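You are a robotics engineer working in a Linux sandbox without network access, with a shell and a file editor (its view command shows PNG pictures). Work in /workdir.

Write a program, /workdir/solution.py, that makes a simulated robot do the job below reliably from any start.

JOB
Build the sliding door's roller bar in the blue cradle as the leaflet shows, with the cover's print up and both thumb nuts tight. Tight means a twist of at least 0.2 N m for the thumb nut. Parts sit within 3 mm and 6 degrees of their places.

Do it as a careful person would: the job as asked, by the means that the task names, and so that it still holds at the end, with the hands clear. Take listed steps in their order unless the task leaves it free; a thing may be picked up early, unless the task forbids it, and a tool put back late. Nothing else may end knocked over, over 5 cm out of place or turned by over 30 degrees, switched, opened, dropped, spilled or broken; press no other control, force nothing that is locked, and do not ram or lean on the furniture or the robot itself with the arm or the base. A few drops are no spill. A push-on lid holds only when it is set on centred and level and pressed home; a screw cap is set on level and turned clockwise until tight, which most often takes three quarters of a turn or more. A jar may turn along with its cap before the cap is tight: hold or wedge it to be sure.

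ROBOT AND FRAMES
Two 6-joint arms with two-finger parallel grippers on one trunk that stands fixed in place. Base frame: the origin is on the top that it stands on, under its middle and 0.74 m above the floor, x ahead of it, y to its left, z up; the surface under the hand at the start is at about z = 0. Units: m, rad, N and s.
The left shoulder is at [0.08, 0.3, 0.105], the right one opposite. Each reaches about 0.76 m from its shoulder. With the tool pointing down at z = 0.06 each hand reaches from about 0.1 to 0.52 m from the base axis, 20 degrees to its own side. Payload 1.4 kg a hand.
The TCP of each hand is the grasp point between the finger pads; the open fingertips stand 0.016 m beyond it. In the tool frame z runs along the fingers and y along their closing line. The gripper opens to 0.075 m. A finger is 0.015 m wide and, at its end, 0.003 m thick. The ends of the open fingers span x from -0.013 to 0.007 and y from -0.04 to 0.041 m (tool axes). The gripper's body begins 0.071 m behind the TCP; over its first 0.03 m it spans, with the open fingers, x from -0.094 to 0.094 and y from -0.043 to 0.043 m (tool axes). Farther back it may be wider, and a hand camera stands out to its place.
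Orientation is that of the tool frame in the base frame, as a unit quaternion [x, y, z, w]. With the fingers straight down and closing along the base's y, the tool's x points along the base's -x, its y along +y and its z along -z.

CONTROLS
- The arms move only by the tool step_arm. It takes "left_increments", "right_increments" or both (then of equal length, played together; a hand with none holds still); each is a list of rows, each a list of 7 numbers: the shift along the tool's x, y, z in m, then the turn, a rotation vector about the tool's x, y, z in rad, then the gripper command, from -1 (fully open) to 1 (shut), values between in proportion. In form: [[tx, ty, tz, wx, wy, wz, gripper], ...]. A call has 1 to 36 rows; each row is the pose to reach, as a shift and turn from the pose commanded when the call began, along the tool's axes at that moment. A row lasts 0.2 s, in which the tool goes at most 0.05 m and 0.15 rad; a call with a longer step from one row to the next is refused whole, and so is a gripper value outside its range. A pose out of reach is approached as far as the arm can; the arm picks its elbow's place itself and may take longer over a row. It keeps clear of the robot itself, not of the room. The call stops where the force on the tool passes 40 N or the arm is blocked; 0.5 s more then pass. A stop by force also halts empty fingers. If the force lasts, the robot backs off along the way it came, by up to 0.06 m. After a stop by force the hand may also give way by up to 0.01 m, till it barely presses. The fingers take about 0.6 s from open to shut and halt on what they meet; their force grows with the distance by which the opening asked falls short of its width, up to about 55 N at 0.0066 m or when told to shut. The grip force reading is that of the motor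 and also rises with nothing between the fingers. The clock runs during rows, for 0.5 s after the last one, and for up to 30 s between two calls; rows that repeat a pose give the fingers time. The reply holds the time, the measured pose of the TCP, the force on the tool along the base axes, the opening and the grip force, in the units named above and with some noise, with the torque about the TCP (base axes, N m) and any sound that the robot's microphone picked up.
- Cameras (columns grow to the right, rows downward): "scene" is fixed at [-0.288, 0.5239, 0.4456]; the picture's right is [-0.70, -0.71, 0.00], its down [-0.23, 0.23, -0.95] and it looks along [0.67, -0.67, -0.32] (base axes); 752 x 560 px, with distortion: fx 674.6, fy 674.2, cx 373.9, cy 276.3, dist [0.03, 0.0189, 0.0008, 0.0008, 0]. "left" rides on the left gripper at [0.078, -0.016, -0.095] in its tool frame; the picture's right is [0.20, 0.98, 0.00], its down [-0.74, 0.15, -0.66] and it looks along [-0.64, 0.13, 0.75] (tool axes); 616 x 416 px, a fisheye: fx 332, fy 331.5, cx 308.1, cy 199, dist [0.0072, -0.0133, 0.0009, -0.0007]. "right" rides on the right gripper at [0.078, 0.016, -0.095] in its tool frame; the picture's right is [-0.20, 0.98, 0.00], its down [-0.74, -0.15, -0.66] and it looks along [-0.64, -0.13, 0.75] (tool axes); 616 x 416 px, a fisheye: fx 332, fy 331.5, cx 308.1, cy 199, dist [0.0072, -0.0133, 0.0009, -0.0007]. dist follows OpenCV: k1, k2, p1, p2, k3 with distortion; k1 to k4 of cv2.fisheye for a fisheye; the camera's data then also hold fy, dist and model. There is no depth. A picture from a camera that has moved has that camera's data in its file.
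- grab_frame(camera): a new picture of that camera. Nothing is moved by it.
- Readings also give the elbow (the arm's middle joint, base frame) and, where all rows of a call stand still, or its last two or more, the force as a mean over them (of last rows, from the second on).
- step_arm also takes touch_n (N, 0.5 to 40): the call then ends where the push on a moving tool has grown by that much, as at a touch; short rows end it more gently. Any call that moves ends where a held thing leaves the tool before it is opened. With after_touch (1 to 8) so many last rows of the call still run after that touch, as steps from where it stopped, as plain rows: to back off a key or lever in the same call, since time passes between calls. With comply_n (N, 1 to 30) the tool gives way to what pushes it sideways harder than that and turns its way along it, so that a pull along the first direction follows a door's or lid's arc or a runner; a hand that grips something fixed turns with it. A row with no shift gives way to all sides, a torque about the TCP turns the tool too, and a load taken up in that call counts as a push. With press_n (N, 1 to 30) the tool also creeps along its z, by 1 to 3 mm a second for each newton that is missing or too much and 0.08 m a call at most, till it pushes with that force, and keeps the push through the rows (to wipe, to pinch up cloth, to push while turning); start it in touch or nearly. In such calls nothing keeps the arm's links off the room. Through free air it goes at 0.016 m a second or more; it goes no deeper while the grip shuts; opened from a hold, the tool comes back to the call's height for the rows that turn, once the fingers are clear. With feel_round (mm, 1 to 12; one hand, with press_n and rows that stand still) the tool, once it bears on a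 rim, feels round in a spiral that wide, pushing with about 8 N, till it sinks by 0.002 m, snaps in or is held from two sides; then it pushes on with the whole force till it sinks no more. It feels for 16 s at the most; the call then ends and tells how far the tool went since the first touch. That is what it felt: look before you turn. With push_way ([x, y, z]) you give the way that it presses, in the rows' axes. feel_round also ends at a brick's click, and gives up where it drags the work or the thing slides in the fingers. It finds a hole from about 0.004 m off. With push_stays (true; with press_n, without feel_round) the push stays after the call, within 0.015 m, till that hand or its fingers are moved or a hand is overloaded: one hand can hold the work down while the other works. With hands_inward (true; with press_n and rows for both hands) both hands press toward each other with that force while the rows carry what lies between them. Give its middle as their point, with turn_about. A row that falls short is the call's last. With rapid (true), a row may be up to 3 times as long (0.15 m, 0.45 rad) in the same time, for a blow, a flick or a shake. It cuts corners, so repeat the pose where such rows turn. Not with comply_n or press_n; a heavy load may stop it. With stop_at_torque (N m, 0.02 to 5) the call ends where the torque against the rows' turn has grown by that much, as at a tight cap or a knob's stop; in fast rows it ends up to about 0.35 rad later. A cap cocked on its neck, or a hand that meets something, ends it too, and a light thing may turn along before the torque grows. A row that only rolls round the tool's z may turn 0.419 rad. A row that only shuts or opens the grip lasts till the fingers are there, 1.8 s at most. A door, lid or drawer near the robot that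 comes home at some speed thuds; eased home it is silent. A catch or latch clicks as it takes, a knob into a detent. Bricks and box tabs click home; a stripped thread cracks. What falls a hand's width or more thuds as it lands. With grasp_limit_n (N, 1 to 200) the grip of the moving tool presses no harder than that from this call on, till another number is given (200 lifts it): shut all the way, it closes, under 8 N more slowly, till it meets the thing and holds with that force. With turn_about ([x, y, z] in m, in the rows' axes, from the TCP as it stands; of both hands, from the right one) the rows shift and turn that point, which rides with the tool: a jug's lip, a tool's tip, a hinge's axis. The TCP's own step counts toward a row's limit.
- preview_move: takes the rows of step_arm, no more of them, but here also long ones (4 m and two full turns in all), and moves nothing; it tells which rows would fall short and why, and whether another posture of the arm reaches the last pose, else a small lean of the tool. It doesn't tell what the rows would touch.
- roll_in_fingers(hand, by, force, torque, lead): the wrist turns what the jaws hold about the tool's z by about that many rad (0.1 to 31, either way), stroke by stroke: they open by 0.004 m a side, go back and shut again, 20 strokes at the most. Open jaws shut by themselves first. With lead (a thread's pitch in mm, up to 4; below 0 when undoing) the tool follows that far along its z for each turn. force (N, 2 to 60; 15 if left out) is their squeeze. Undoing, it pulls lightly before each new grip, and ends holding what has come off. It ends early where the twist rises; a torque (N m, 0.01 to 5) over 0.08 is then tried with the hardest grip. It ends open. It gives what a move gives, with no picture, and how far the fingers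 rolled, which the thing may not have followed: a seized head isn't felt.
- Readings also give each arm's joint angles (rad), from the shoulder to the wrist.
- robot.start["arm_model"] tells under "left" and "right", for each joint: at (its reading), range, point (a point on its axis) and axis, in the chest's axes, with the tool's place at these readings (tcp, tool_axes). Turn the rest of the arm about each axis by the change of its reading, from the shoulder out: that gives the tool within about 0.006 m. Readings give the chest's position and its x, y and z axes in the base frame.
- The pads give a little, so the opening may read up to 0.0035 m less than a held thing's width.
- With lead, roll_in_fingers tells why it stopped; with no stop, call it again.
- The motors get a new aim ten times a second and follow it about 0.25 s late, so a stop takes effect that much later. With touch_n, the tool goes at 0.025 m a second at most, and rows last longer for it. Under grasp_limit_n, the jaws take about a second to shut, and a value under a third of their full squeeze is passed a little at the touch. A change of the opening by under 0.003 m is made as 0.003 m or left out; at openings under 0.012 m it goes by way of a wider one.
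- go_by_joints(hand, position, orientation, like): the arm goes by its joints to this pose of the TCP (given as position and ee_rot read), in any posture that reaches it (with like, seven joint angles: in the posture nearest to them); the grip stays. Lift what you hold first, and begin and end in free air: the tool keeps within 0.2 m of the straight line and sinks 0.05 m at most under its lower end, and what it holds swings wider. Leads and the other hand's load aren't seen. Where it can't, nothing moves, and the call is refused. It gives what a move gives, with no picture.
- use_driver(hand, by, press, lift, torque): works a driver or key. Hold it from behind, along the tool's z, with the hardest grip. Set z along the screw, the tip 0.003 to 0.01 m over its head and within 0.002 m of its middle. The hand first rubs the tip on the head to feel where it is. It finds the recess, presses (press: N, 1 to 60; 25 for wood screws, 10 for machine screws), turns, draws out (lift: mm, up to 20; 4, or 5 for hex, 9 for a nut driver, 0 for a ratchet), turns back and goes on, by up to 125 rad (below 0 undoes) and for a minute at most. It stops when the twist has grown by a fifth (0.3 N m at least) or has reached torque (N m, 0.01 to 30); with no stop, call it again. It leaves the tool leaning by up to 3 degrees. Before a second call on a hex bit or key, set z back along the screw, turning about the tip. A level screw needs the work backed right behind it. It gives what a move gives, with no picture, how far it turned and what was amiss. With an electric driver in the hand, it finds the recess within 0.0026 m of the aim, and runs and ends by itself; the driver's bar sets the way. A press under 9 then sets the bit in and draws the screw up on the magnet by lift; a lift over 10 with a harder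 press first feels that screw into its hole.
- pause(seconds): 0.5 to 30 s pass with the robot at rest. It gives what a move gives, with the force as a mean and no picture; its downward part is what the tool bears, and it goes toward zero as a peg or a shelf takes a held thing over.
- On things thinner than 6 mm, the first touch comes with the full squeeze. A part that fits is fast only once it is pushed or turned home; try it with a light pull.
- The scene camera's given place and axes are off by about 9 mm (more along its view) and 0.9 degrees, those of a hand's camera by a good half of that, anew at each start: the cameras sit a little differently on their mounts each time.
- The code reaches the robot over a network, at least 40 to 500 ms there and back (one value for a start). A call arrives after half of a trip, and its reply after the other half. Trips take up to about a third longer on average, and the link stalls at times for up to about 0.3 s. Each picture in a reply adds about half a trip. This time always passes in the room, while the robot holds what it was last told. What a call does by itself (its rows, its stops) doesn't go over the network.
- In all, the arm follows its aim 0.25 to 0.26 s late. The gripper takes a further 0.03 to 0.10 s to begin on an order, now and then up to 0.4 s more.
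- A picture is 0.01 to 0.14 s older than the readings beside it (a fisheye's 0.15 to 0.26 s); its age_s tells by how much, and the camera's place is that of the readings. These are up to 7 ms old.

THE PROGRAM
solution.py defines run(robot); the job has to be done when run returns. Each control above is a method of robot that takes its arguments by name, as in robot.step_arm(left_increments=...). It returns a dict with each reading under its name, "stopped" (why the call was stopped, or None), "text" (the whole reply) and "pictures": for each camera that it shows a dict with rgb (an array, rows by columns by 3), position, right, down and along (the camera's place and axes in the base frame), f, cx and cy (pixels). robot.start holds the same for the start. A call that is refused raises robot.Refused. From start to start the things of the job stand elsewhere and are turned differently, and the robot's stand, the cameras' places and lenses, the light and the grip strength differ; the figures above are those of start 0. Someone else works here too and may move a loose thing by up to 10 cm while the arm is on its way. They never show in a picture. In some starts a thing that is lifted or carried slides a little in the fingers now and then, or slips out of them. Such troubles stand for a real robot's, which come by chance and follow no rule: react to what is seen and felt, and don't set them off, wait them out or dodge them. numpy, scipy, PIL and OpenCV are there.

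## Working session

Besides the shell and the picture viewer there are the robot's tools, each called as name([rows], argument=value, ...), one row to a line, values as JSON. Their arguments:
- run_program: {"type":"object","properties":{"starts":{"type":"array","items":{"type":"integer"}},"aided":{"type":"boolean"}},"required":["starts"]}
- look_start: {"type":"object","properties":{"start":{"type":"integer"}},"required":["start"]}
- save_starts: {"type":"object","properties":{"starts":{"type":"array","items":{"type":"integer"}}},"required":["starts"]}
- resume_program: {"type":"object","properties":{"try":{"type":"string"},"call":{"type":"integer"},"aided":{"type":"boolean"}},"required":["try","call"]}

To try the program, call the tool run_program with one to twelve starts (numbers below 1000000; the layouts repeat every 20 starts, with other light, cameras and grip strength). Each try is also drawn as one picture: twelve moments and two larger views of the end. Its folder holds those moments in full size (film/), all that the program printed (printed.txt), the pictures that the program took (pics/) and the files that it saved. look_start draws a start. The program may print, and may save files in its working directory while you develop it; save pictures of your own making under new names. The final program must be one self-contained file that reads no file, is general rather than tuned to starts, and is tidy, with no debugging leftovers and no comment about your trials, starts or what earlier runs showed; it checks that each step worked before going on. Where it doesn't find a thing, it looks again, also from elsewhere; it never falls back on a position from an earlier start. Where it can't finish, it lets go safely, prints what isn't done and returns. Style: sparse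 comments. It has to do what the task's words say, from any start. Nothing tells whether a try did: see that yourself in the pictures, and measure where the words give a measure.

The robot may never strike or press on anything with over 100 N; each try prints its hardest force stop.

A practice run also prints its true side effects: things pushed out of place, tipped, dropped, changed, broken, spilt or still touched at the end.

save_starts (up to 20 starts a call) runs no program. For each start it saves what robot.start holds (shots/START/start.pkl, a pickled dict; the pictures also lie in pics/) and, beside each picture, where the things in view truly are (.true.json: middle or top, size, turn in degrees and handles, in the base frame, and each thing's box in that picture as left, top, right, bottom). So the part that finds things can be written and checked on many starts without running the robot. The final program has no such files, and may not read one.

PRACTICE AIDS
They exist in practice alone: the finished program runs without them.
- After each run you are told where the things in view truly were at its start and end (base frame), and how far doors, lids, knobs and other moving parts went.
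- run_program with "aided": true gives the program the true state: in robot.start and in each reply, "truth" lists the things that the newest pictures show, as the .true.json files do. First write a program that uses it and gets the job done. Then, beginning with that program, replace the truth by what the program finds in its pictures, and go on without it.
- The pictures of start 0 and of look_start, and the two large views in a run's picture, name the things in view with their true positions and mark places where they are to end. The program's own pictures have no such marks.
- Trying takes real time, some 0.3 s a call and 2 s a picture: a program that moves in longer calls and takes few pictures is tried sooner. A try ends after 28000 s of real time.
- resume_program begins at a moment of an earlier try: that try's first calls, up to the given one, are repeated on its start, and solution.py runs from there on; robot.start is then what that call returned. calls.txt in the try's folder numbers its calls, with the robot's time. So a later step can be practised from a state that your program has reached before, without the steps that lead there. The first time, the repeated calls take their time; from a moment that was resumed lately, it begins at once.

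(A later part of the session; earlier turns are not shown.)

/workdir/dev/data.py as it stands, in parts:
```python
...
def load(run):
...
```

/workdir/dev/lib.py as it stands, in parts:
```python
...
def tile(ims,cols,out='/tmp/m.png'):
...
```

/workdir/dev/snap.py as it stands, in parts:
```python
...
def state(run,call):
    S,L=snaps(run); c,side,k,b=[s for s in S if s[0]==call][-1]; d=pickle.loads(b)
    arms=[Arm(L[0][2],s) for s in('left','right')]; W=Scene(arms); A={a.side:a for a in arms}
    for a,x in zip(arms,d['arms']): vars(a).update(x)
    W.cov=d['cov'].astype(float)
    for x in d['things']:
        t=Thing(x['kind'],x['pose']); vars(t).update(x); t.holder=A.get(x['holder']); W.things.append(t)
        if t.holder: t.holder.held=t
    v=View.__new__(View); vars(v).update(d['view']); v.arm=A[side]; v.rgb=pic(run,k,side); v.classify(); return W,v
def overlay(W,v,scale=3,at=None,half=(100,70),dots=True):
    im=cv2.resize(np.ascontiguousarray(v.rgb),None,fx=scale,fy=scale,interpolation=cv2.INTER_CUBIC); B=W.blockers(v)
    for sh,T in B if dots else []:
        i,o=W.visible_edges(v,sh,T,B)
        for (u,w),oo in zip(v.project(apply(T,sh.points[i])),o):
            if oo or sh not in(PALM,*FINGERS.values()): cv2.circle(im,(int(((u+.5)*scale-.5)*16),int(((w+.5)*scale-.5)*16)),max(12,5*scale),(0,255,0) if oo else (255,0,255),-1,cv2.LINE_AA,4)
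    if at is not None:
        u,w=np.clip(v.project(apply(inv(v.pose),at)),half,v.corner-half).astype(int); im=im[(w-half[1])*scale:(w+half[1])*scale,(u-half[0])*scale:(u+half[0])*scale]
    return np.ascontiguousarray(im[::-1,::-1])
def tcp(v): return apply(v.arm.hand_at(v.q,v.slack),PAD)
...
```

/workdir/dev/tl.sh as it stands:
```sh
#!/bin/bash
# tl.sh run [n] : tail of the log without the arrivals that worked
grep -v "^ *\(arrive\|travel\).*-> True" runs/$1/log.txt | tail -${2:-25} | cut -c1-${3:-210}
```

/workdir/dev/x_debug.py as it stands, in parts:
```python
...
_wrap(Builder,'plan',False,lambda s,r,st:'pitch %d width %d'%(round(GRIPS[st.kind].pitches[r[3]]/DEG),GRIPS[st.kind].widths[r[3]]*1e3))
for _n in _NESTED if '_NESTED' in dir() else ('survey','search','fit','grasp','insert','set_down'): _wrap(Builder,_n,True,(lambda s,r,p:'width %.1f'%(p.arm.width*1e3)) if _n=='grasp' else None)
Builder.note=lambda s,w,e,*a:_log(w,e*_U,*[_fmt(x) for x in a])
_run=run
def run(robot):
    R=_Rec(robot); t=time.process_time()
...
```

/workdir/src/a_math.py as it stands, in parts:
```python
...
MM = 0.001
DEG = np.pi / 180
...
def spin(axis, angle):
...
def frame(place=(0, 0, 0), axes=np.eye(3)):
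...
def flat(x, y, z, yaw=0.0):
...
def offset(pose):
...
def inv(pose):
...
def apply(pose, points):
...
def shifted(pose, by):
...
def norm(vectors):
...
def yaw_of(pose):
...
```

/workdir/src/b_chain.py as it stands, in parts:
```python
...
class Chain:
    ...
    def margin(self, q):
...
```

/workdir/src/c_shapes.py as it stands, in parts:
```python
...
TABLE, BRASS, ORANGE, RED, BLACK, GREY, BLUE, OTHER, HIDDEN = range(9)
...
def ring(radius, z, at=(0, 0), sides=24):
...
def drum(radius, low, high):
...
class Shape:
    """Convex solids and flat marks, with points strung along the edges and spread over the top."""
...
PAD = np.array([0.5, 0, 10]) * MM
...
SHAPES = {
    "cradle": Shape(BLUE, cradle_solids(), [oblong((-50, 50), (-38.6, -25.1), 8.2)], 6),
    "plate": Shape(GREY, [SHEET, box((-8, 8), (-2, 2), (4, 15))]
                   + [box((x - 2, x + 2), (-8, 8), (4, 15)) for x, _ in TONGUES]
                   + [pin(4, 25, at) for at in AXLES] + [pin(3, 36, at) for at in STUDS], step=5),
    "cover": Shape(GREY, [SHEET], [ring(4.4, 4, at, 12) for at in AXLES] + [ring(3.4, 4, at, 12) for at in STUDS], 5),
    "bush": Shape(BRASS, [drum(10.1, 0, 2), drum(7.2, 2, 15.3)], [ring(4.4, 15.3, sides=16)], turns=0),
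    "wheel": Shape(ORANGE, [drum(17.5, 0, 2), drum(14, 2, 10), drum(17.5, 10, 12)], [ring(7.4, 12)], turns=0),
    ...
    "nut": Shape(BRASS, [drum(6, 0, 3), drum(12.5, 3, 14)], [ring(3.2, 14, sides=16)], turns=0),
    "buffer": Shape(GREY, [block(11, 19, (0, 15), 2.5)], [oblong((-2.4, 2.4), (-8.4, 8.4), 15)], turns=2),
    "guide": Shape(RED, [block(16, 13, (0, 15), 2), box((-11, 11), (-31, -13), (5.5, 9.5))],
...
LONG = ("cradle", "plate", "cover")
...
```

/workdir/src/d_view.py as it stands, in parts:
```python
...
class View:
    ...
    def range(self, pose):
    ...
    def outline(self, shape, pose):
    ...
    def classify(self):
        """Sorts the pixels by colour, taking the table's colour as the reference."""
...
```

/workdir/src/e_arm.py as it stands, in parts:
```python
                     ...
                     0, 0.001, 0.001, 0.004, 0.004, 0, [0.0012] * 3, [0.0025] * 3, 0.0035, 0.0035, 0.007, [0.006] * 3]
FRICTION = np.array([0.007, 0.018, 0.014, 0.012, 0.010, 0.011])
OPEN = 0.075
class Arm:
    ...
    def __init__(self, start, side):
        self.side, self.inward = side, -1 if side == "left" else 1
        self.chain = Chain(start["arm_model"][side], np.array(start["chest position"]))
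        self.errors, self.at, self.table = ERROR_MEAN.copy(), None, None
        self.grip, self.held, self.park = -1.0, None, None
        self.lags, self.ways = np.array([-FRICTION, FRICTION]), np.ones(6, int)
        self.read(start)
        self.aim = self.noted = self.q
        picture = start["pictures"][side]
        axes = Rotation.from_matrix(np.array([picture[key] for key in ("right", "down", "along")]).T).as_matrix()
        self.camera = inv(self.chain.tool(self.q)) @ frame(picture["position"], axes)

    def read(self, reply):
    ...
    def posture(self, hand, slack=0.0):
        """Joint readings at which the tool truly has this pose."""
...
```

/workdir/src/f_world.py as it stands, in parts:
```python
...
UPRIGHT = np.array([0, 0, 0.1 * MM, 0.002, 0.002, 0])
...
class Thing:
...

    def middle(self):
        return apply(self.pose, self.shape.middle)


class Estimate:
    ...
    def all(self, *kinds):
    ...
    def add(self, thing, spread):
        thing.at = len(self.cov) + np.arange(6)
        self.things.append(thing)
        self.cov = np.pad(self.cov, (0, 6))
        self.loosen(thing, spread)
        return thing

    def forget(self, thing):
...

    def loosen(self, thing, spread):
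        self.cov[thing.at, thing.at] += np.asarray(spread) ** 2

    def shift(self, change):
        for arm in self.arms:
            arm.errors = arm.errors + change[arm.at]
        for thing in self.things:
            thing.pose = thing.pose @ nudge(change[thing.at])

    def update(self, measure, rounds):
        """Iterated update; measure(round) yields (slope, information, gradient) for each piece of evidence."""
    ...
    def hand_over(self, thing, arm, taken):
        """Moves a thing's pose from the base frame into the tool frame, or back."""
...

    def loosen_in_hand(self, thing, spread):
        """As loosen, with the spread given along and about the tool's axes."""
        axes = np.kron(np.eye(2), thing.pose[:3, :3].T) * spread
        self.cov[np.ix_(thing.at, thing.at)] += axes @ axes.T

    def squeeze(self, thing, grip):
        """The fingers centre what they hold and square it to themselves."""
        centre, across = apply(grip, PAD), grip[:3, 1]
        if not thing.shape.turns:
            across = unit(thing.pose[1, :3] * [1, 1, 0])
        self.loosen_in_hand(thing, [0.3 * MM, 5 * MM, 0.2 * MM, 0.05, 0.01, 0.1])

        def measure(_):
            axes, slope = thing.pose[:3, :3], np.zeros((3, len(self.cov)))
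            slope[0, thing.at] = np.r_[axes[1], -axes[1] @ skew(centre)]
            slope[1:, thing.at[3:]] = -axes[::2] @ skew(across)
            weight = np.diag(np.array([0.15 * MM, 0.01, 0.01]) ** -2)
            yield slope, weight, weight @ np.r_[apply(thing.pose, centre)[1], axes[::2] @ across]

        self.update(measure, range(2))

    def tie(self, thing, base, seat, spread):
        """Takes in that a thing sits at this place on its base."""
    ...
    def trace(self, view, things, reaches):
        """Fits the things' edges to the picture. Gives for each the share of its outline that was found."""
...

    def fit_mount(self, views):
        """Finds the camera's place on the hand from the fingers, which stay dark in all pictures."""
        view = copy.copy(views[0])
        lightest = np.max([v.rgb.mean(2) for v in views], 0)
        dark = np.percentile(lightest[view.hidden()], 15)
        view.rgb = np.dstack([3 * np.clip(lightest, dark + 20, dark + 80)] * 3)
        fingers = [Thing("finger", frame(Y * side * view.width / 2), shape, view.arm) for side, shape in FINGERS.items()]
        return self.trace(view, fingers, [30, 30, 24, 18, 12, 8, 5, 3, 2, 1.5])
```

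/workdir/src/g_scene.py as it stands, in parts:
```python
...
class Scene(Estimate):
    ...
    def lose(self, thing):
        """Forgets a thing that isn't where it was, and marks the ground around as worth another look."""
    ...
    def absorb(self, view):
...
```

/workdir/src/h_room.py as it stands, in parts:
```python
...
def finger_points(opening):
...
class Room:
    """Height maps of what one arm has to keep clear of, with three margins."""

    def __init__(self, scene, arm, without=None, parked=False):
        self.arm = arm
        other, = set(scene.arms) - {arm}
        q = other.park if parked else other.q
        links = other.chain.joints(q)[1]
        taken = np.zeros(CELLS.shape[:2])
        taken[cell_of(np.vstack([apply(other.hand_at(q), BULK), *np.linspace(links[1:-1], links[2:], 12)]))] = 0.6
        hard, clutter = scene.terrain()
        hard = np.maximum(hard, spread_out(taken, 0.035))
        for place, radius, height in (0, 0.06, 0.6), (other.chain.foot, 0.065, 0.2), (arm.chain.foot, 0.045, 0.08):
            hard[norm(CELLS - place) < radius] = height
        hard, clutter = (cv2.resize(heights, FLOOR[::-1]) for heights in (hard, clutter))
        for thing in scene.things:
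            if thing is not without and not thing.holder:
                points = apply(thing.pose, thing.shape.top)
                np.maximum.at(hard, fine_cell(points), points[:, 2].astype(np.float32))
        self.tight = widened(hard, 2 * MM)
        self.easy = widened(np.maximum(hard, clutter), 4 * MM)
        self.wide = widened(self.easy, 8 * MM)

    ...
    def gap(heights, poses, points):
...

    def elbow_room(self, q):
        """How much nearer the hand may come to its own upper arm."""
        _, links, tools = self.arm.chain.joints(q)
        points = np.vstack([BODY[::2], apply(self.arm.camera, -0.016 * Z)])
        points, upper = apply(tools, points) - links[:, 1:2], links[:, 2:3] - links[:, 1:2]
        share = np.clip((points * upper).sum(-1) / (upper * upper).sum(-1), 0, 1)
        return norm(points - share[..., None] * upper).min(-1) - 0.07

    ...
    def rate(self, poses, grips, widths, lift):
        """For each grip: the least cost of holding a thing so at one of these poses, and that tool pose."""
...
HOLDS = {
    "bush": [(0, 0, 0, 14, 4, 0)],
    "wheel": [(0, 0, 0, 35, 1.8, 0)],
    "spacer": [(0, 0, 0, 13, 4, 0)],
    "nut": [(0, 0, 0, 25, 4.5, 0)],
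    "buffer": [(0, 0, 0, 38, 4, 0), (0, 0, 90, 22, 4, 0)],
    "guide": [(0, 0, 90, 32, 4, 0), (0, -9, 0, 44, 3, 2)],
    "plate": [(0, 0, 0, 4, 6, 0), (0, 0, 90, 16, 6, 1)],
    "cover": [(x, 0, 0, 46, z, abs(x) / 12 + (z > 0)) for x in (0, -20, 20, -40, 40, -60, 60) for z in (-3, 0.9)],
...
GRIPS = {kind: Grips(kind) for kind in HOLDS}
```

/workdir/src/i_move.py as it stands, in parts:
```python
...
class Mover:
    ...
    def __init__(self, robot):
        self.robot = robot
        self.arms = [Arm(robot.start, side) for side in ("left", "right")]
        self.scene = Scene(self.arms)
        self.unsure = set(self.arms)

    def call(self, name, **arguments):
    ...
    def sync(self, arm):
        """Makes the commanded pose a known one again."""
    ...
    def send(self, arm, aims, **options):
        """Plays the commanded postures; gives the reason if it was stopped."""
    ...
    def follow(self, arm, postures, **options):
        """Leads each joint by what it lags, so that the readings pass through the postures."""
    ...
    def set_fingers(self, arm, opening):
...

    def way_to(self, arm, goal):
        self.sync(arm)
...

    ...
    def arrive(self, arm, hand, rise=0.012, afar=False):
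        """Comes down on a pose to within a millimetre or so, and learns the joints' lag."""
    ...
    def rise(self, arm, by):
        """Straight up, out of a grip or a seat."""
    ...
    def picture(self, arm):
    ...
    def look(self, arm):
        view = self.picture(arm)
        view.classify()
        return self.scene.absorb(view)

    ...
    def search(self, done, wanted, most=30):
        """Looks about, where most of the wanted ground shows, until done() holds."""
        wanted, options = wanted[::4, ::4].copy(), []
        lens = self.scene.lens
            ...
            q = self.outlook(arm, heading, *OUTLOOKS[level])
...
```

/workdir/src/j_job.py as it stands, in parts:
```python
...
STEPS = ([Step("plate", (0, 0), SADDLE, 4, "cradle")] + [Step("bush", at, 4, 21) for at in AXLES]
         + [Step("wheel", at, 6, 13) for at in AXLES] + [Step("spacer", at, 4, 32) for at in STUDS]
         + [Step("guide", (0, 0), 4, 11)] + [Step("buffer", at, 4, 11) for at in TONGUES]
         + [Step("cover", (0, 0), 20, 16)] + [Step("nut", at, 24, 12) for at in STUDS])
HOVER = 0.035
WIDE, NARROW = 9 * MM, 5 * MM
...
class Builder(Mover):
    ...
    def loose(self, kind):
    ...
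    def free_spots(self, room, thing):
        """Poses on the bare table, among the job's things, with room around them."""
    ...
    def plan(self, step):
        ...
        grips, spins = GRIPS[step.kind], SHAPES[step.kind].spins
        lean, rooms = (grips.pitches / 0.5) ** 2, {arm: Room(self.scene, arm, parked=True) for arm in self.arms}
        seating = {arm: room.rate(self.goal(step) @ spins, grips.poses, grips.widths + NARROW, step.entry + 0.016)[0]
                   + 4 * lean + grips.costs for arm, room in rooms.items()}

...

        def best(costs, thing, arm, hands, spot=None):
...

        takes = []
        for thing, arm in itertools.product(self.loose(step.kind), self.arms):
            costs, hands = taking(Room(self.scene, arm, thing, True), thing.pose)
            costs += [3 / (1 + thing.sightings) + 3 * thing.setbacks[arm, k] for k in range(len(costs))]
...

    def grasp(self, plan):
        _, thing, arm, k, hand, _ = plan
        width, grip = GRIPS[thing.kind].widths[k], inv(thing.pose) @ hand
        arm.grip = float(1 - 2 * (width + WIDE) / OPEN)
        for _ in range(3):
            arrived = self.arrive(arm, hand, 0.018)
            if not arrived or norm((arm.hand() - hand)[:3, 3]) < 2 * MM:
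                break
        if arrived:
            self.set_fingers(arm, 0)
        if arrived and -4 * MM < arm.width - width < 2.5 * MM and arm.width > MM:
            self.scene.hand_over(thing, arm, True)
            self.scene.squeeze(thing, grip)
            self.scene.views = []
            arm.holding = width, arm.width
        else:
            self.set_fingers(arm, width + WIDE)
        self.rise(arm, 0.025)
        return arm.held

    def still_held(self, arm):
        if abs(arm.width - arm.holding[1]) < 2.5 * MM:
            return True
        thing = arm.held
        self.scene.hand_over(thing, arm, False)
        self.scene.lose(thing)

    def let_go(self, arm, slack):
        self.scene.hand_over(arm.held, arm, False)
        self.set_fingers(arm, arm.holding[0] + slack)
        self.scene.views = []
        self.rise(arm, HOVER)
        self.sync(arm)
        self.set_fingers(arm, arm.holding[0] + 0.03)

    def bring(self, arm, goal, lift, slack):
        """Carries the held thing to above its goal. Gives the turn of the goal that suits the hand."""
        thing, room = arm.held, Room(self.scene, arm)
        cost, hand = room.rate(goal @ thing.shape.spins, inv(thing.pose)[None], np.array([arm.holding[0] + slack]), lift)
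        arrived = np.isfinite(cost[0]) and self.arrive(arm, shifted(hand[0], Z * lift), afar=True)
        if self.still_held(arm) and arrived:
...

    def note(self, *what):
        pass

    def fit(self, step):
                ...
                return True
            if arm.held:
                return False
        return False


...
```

View /tmp/m.png

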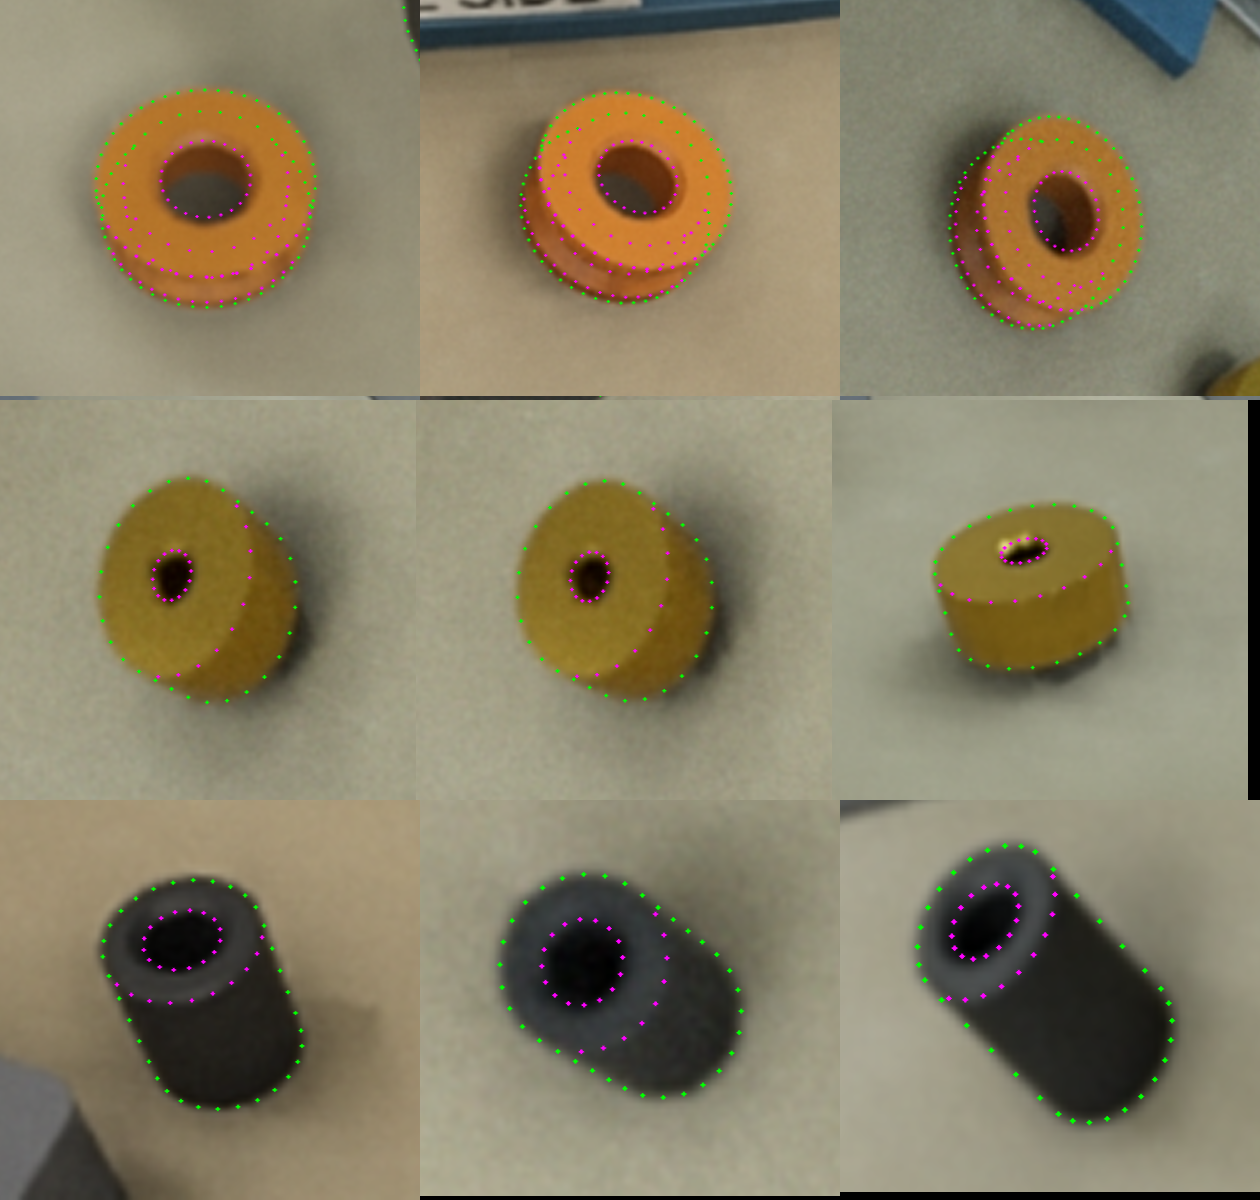

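```bash
cd /workdir && cat > dev/ed.py <<'E'
def sub(f,a,b,n=1):
    f=f if '/' in f else '/workdir/src/'+f; s=open(f).read(); assert s.count(a)>=1,(f,a); open(f,'w').write(s.replace(a,b) if n==0 else s.replace(a,b,n))
def between(f,a,b,new):
    f=f if '/' in f else '/workdir/src/'+f; s=open(f).read(); i=s.index(a); j=s.index(b,i+1) if b else len(s); open(f,'w').write(s[:i]+new+s[j:])
E
python3 - <<'E'
import sys; sys.path.insert(0,'dev')
from ed import *
between('c_shapes.py','    "bush": Shape','    "buffer": Shape','''    "bush": Shape(BRASS, [drum(10.35, 0.2, 1.7), drum(7.05, 1.7, 15)], [ring(4.3, 15, sides=16)], turns=0),
    "wheel": Shape(ORANGE, [drum(18, 0.1, 2), drum(14, 2, 10), drum(18, 10, 11.9)], [ring(7.4, 11.9)], turns=0),
    "spacer": Shape(BLACK, [drum(6.85, 0.4, 15.6)], [ring(3.4, 15.6, sides=16)], turns=0),
    "nut": Shape(BRASS, [drum(6, 0, 4), drum(13, 4, 14)], [ring(3.3, 14, sides=16)], turns=0),
''')
sub('h_room.py','(0, 0, 0, 35, 1.8, 0)','(0, 0, 0, 36, 1.8, 0)'); sub('h_room.py','(0, 0, 0, 13, 4, 0)','(0, 0, 0, 14, 4, 0)'); sub('h_room.py','(0, 0, 0, 25, 4.5, 0)','(0, 0, 0, 26, 4.5, 0)')
sub('h_room.py','(0, 0, 90, 16, 6, 1)','(0, 0, 90, 16, 6, 4)')
sub('h_room.py','without=None, parked','without=(), parked'); sub('h_room.py','if thing is not without and','if thing not in without and')
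sub('h_room.py','''    def elbow_room(self, q):''','''    def opening(self, hand, width):
        """How far the fingers may open about a thing, keeping as far from it as from its neighbours."""
        slacks = np.arange(5, 23) * MM
        blocked = self.gap(self.tight, hand, finger_points(width + slacks)) < 0
        return width + max(slacks[~np.maximum.accumulate(blocked)].max(initial=0) * 0.6, 5 * MM)

    def elbow_room(self, q):''')
sub('e_arm.py','FRICTION = np.array([0.007, 0.018, 0.014, 0.012, 0.010, 0.011])','LAGS = np.array([[-7, -24, -19, -12, -8, -9], [7, 16, 14, 12, 10, 9]]) * 0.001')
sub('e_arm.py','np.array([-FRICTION, FRICTION])','LAGS.copy()')
between('f_world.py','    def loosen(self','    def shift(self','''    def loosen(self, thing, spread):
        """The spread is along and about the thing's axes, or the tool's if it is held."""
        axes = np.kron(np.eye(2), thing.pose[:3, :3].T if thing.holder else np.eye(3)) * spread
        self.cov[np.ix_(thing.at, thing.at)] += axes @ axes.T

''')
between('f_world.py','    def loosen_in_hand(self','    def squeeze(self','')
sub('f_world.py','self.loosen_in_hand(','self.loosen(')
sub('f_world.py','''    def fit_mount(self, views):''','''    def refind(self, view, thing, poses, spread):
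        """Fits a thing afresh from each of these poses and keeps the best. Gives the share of its outline."""
        trial, fits = copy.copy(self), []
        for thing.pose in poses:
            trial.cov = np.zeros_like(self.cov)
            trial.loosen(thing, spread)
            fits.append((trial.trace(view, [thing], [14, 9, 5, 3, 2, 1.5]).get(thing, 0), thing.pose))
        thing.pose = max(fits, key=lambda fit: fit[0])[1]
        self.loosen(thing, spread)
        return self.trace(view, [thing], [3, 2, 1.5]).get(thing, 0)

    def fit_mount(self, views):''')
sub('i_move.py','''        view = self.picture(arm)
        view.classify()
        return self.scene.absorb(view)''','''        self.view = self.picture(arm)
        self.view.classify()
        return self.scene.absorb(self.view)''')
sub('i_move.py','self.unsure = set(self.arms)','self.unsure, self.view = set(self.arms), None')
sub('i_move.py','''    def way_to(self''','''    def relax(self, arm):
        """Takes the push off what the hand bears on."""
        self.sync(arm)
        self.send(arm, [arm.q + arm.lags.mean(0)] * 2)

    def way_to(self''')
sub('i_move.py','''        wanted, options = wanted[::4, ::4].copy(), []''','''        if done():
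            return True
        wanted, options = wanted[::4, ::4].copy(), []''')
sub('j_job.py','''        lean, rooms = (grips.pitches / 0.5) ** 2, {arm: Room(self.scene, arm, parked=True) for arm in self.arms}
''','''        astray = [t for t in self.loose(step.kind) if norm((t.pose - self.goal(step))[:2, 3]) < 0.025]
        lean, rooms = (grips.pitches / 0.5) ** 2, {arm: Room(self.scene, arm, astray, True) for arm in self.arms}
''')
sub('j_job.py','itertools.product(self.loose(step.kind), self.arms)','itertools.product(astray or self.loose(step.kind), self.arms)')
sub('j_job.py','Room(self.scene, arm, thing, True)','Room(self.scene, arm, [thing], True)')
between('j_job.py','    def grasp(self','    def note(self','''    def grasp(self, plan):
        _, thing, arm, k, hand, _ = plan
        width, grip = GRIPS[thing.kind].widths[k], inv(thing.pose) @ hand
        opening = Room(self.scene, arm, [thing]).opening(hand, width)
        arm.grip = float(1 - 2 * opening / OPEN)
        for _ in range(3):
            arrived = self.arrive(arm, hand, 0.018)
            if not arrived or norm((arm.hand() - hand)[:3, 3]) < 2 * MM:
                break
        if arrived:
            self.set_fingers(arm, 0)
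        if arrived and -4 * MM < arm.width - width < 2.5 * MM and arm.width > MM:
            self.scene.hand_over(thing, arm, True)
            self.scene.squeeze(thing, grip)
            self.scene.views = []
            arm.holding = width, arm.width
        else:
            self.set_fingers(arm, opening)
        self.rise(arm, 0.025)
        return arm.held

    def watch(self, arm):
        """Looks, and follows the held thing if it has slid in the fingers. False if it is gone."""
        thing, before = arm.held, arm.held.pose
        if abs(arm.width - arm.holding[1]) < 2.5 * MM:
            self.scene.loosen(thing, [0.5 * MM, 0, 0.5 * MM, 0, 0.02, 0])
            share = self.look(arm).get(thing, 0)
            if share < 0.7 or norm((thing.pose - before)[:3, 3]) > 1.2 * MM:
                starts = [frame(PAD + shift * MM, spin(Y, angle * DEG)) @ frame(-PAD) @ before
                          for angle in (0, -7, 7, -15, 15, -25, 25) for shift in (0 * Z, 4 * Z, 4 * X, -4 * X)]
                share = self.scene.refind(self.view, thing, [thing.pose, *starts], [3 * MM, MM / 3, 3 * MM, 0.02, 0.1, 0.03])
                self.note("refound", offset(thing.pose @ inv(before)), share)
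            return True
        self.scene.hand_over(thing, arm, False)
        self.scene.lose(thing)
        return False

    def let_go(self, arm):
        thing = arm.held
        self.relax(arm)
        self.scene.hand_over(thing, arm, False)
        self.set_fingers(arm, Room(self.scene, arm, [thing]).opening(arm.hand(), arm.holding[0]))
        self.scene.views = []
        self.rise(arm, HOVER)
        self.sync(arm)
        self.set_fingers(arm, arm.holding[0] + 0.03)

    def bring(self, arm, goal, lift):
        """Carries the held thing to above its goal."""
        thing, room = arm.held, Room(self.scene, arm)
        cost, hand = room.rate(goal @ thing.shape.spins, inv(thing.pose)[None], np.array([arm.holding[0] + NARROW]), lift)
        return np.isfinite(cost[0]) and self.arrive(arm, shifted(hand[0], Z * lift), afar=True) and self.watch(arm)

    def set_down(self, arm, spot):
        thing = arm.held
        if self.bring(arm, spot, 0.02):
            self.arrive(arm, spot @ thing.turn_at(spot) @ inv(thing.pose))
            self.let_go(arm)
            self.scene.forget(thing)
            thing.pose = flat(*thing.pose[:2, 3], 0, yaw_of(thing.pose))
            self.scene.add(thing, UPRIGHT + [3 * MM, 3 * MM, 0, 0, 0, 0.03 * (thing.shape.turns > 0)])
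            self.look(arm)

    def put_aside(self, arm):
        """Frees the hand at the nearest free spot or, failing that, on what lies under it."""
        spots = self.free_spots(Room(self.scene, arm), arm.held)
        for spot in spots[np.argsort(norm((spots - arm.held.placed())[:, :2, 3]) + norm(spots[:, :3, 3] - arm.chain.foot) / 2)[:40]]:
            if arm.held:
                self.set_down(arm, spot)
        if arm.held and self.watch(arm):
            thing = arm.held
            self.lower(arm, shifted(thing.placed(), -Z * thing.placed()[2, 3]))
            self.let_go(arm)
            self.scene.lose(thing)

    def lower(self, arm, goal):
        """Takes the held thing straight down to a little beyond the goal, or until it meets something."""
        thing = arm.held
        heights = np.arange((thing.placed() - goal)[2, 3] - MM, -4.5 * MM, -1.5 * MM)
        hands = shifted(goal, Z * heights[:, None]) @ thing.turn_at(goal) @ inv(thing.pose)
        postures = arm.posture(hands, arm.q - arm.aim)
        if len(postures) and arm.chain.margin(postures).min() > 0:
            return self.follow(arm, postures, touch_n=12)

    def line_up(self, arm, step):
        thing = arm.held
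        for _ in range(3):
            goal = self.goal(step)
            if not self.arrive(arm, shifted(goal, Z * (step.entry + 3 * MM)) @ thing.turn_at(goal) @ inv(thing.pose)):
                return False
            if not self.watch(arm):
                return False
            miss = thing.miss(self.goal(step))
            self.note("hover", miss)
            if norm(miss[:2]) + thing.shape.radius * abs(miss[5]) / 2 < 1.1 * MM:
                break
        return True

    def insert(self, arm, step):
        thing = arm.held
        if not self.bring(arm, self.goal(step), step.entry + 0.016):
            return False
        for _ in range(3):
            if not self.line_up(arm, step):
                return False
            stopped = self.lower(arm, self.goal(step))
            self.note("down", thing.miss(self.goal(step)), stopped)
            way = (arm.hand()[:3, :3].T @ -Z).tolist()
            if thing.miss(self.goal(step))[2] > step.entry - 2 * MM and step.kind not in ("nut", "plate"):
                self.send(arm, [arm.aim] * 3, press_n=12, feel_round=3, push_way=way)
                self.note("felt", thing.miss(self.goal(step)))
            if thing.miss(self.goal(step))[2] > 1.5 * MM and step.kind in ("wheel", "bush", "spacer", "buffer", "guide"):
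                self.send(arm, [arm.aim] * 8, press_n=20, push_way=way)
                self.note("pressed", thing.miss(self.goal(step)))
            if arm in self.unsure:
                self.relax(arm)
            if not self.watch(arm):
                return False
            height = thing.miss(self.goal(step))[2]
            self.note("looked", thing.miss(self.goal(step)))
            if height < 2 * MM or step.kind == "nut":
                break
            self.rise(arm, step.entry + 0.012 - height)
        else:
            return False
        if step.kind == "nut":
            for _ in range(5):
                reply = self.call("roll_in_fingers", hand=arm.side, by=31, force=20, torque=0.3, lead=1.0)
                self.unsure.add(arm)
                self.note("rolled", thing.miss(self.goal(step)))
                self.look(arm)
                if "twist" in reply["text"]:
                    break
        self.let_go(arm)
        return self.check(arm, thing, step) or step.kind == "nut"

    def check(self, arm, thing, step):
        """Looks whether a part sits in its place."""
        scene, base, turning = self.scene, self.scene.all(step.base)[0], MM / thing.shape.radius
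        seat = step.seat @ thing.turn_at(self.goal(step))
        scene.loosen(thing, [0.02] * 3 + [0.5, 0.5, 0.5 * (thing.shape.turns > 0)])
        scene.tie(thing, base, seat, [0.6 * MM, 0.6 * MM, 2 * MM, 0.03, turning, turning])
        thing.fitted = True
        share = self.look(arm).get(thing, 0)
        if share < 0.7:
            tilts = [np.eye(3)] + [spin(axis, min(0.25, 2 * MM / size)) for axis, size in zip((X, -X, Y, -Y), thing.shape.size[[1, 1, 0, 0]] / 3)]
            starts = [shifted(base.pose @ seat, Z * z) @ frame(axes=tilt) for z in np.arange(0, step.entry + MM, 4 * MM) for tilt in tilts]
            share = scene.refind(self.view, thing, starts, [2 * MM, 2 * MM, 2 * MM, 0.1, 2 * turning, 2 * turning * (thing.shape.turns > 0)])
        miss = thing.miss(self.goal(step))
        self.note("released", miss, share)
        thing.fitted = share > 0.55 and norm(miss[:3]) < 2.2 * MM and norm(miss[3:]) < (3 if step.kind in LONG else 5) * DEG
        if thing.fitted:
            scene.tie(thing, base, seat, [0.3 * MM] * 3 + [0.003, 0.2 * turning, 0.5 * turning])
        elif share < 0.55:
            scene.lose(thing)
        return thing.fitted

''')
sub('j_job.py','''            if arm.held:
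                return False
        return False''','''            if arm.held:
                thing.setbacks[arm, k] += 1
                self.put_aside(arm)
        return False''')
sub('f_world.py','''    def middle(self):
        return apply(self.pose, self.shape.middle)
''','''    def placed(self):
        return self.holder.hand() @ self.pose if self.holder else self.pose

    def turn_at(self, goal):
        """The turn, of those that leave its shape the same, that takes the goal nearest to its pose."""
        yaw, step = yaw_of(inv(goal) @ self.placed()), 2 * np.pi / (self.shape.turns or 1e6)
        return flat(0, 0, 0, step * round(yaw / step))

    def miss(self, goal):
        return offset(inv(goal @ self.turn_at(goal)) @ self.placed())
''')
# debug: dumps of the whole state at failures
sub('dev/x_debug.py',"_run=run\n",'''class _P(pickle.Pickler):
    def persistent_id(s,o):
        if isinstance(o,Shape): return [k for k,v in SHAPES.items() if v is o][0]
        if isinstance(o,_Rec): return 'robot'
        if isinstance(o,np.ndarray) and o.ndim==3 and o.dtype==np.uint8: return 'rgb'
def _dump(b,tag,*a):
    _S['dumps']=_S.get('dumps',0)+1
    if _S['dumps']<8:
        with open('dump_%d_%s.pkl'%(_S['calls'],tag),'wb') as f: _P(f).dump((b,a))
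def _on(cls,name,bad):
    f=getattr(cls,name)
    def g(self,*a,**kw):
        r=f(self,*a,**kw)
        if bad(r): _dump(self,name,*a)
        return r
    setattr(cls,name,g)
_on(Mover,'arrive',lambda r:not r); _on(Builder,'plan',lambda r:r.cost>12)
_run=run
''')
sub('dev/x_debug.py',"('survey','search','fit','grasp','insert','set_down')","('survey','fit','grasp','insert','set_down','put_aside')")
sub('dev/snap.py',"def overlay(",'''def dump(f):
    class P(pickle.Unpickler):
        def persistent_load(s,k): return SHAPES.get(k)
        def find_class(s,m,n): return globals()[n] if n in('Builder','Arm','Chain','Scene','Thing','View','Blob','Step','Plan') else super().find_class(m,n)
    return P(open(f,'rb')).load()
def overlay(''')
sub('dev/snap.py',"vars(t).update(x); t.holder","vars(t).update(x); t.setbacks=collections.Counter(); t.holder")
E
grep -n "middle()" src/*.py; python3 dev/build.py dev/x_debug.py; cat > dev/t19.py <<'E'
from snap import *
# refind on the logged mishaps
for run,c in (('013_start18',75),('013_start13',157),('013_start3',164),('013_start12',73)):
    W,v=state('runs/'+run,c); W.absorb(v); thing=min(W.things[::-1],key=lambda t:norm(t.pose[:3,3]-tcp(v)) if t.fitted and t.kind!='cradle' else 9)
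    if run[-1]=='3' and c==164: thing=[t for t in W.all('wheel') if t.fitted][0]
    step=min([s for s in STEPS if s.kind==thing.kind],key=lambda s:norm((W.all(s.base)[0].pose@s.seat-thing.pose)[:3,3])); base=W.all(step.base)[0]; seat=step.seat@thing.turn_at(base.pose@step.seat); turning=MM/thing.shape.radius
    tilts = [np.eye(3)] + [spin(axis, min(0.25, 2 * MM / size)) for axis, size in zip((X, -X, Y, -Y), thing.shape.size[[1, 1, 0, 0]] / 3)]
    starts = [shifted(base.pose @ seat, Z * z) @ frame(axes=tilt) for z in np.arange(0, step.entry + MM, 4 * MM) for tilt in tilts]
    t=time.time(); share = W.refind(v, thing, starts, [2 * MM, 2 * MM, 2 * MM, 0.1, 2 * turning, 2 * turning * (thing.shape.turns > 0)])
    print(run,thing.kind,len(starts),round(share,2),thing.miss(base.pose@step.seat)*U,round(time.time()-t,2))
W,v=state('runs/013_start12',59); thing=v.arm.held; before=thing.pose; W.absorb(v); im=[overlay(W,v,1)]
starts = [frame(PAD + shift * MM, spin(Y, angle * DEG)) @ frame(-PAD) @ before for angle in (0, -7, 7, -15, 15, -25, 25) for shift in (0 * Z, 4 * Z, 4 * X, -4 * X)]
t=time.time(); share = W.refind(v, thing, [thing.pose, *starts], [3 * MM, MM / 3, 3 * MM, 0.02, 0.1, 0.03]); print(share,offset(thing.pose@inv(before))*U,time.time()-t)
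im.append(overlay(W,v,1)); W,v=state('runs/013_start12',53); W.absorb(v); im.append(overlay(W,v,1)); W,v=state('runs/013_start12',73); W.absorb(v); im.append(overlay(W,v,1)); tile(im,2)
E
rm -f /tmp/m.png; python3 dev/t19.py;  python3 dev/rel.py 013_start12 right 53 59
```

```text
013_start18 bush 30 1.0 [  2.15   0.02  13.1   -3.89 -16.86  -0.58] 1.62
013_start13 bush 30 1.0 [-0.25  0.9  14.43 20.9  -9.31  1.72] 1.7
013_start3 wheel 20 1.0 [-0.39 -0.25  1.28  1.2  -1.56  0.02] 1.08
013_start12 plate 10 0.65 [ 0.12  3.88  3.31  3.67 -0.29 -0.6 ] 0.69
0.616580310880829 [-4.88 -0.05 -1.13 -0.15  6.67  0.52] 1.857405424118042Traceback (most recent call last):
  File "/workdir/dev/rel.py", line 7, in <module>
    print(i,'pic',[(t['name'].split()[-1],t['centre'],t['tilt']) for t in d.get('truth') or [] if np.linalg.norm(np.array(t['centre'])-T[:3,3])<0.05]); continue
                                                                                                                                       ^
NameError: name 'T' is not defined. Did you mean: 'T0'?
```

```bash
cd /workdir && wc -l src/*.py dev/x_debug.py && ls runs
```

```text
   90 src/a_math.py
   69 src/b_chain.py
  133 src/c_shapes.py
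  148 src/d_view.py
   63 src/e_arm.py
  271 src/f_world.py
  241 src/g_scene.py
  175 src/h_room.py
  181 src/i_move.py
  297 src/j_job.py
   88 dev/x_debug.py
 1756 total
002_start18
003_start18
004_start18
005_start18
005_start38
006_start13
006_start18
007_start18
008_start38
009_start0
009_start1
009_start12
009_start4
010_start22
010_start23
010_start25
010_start26
010_start27
010_start28
010_start29
010_start30
010_start33
010_start35
010_start37
010_start39
011_start10
011_start18
011_start3
012_start10
013_start12
013_start13
013_start18
013_start3
013_start5
```

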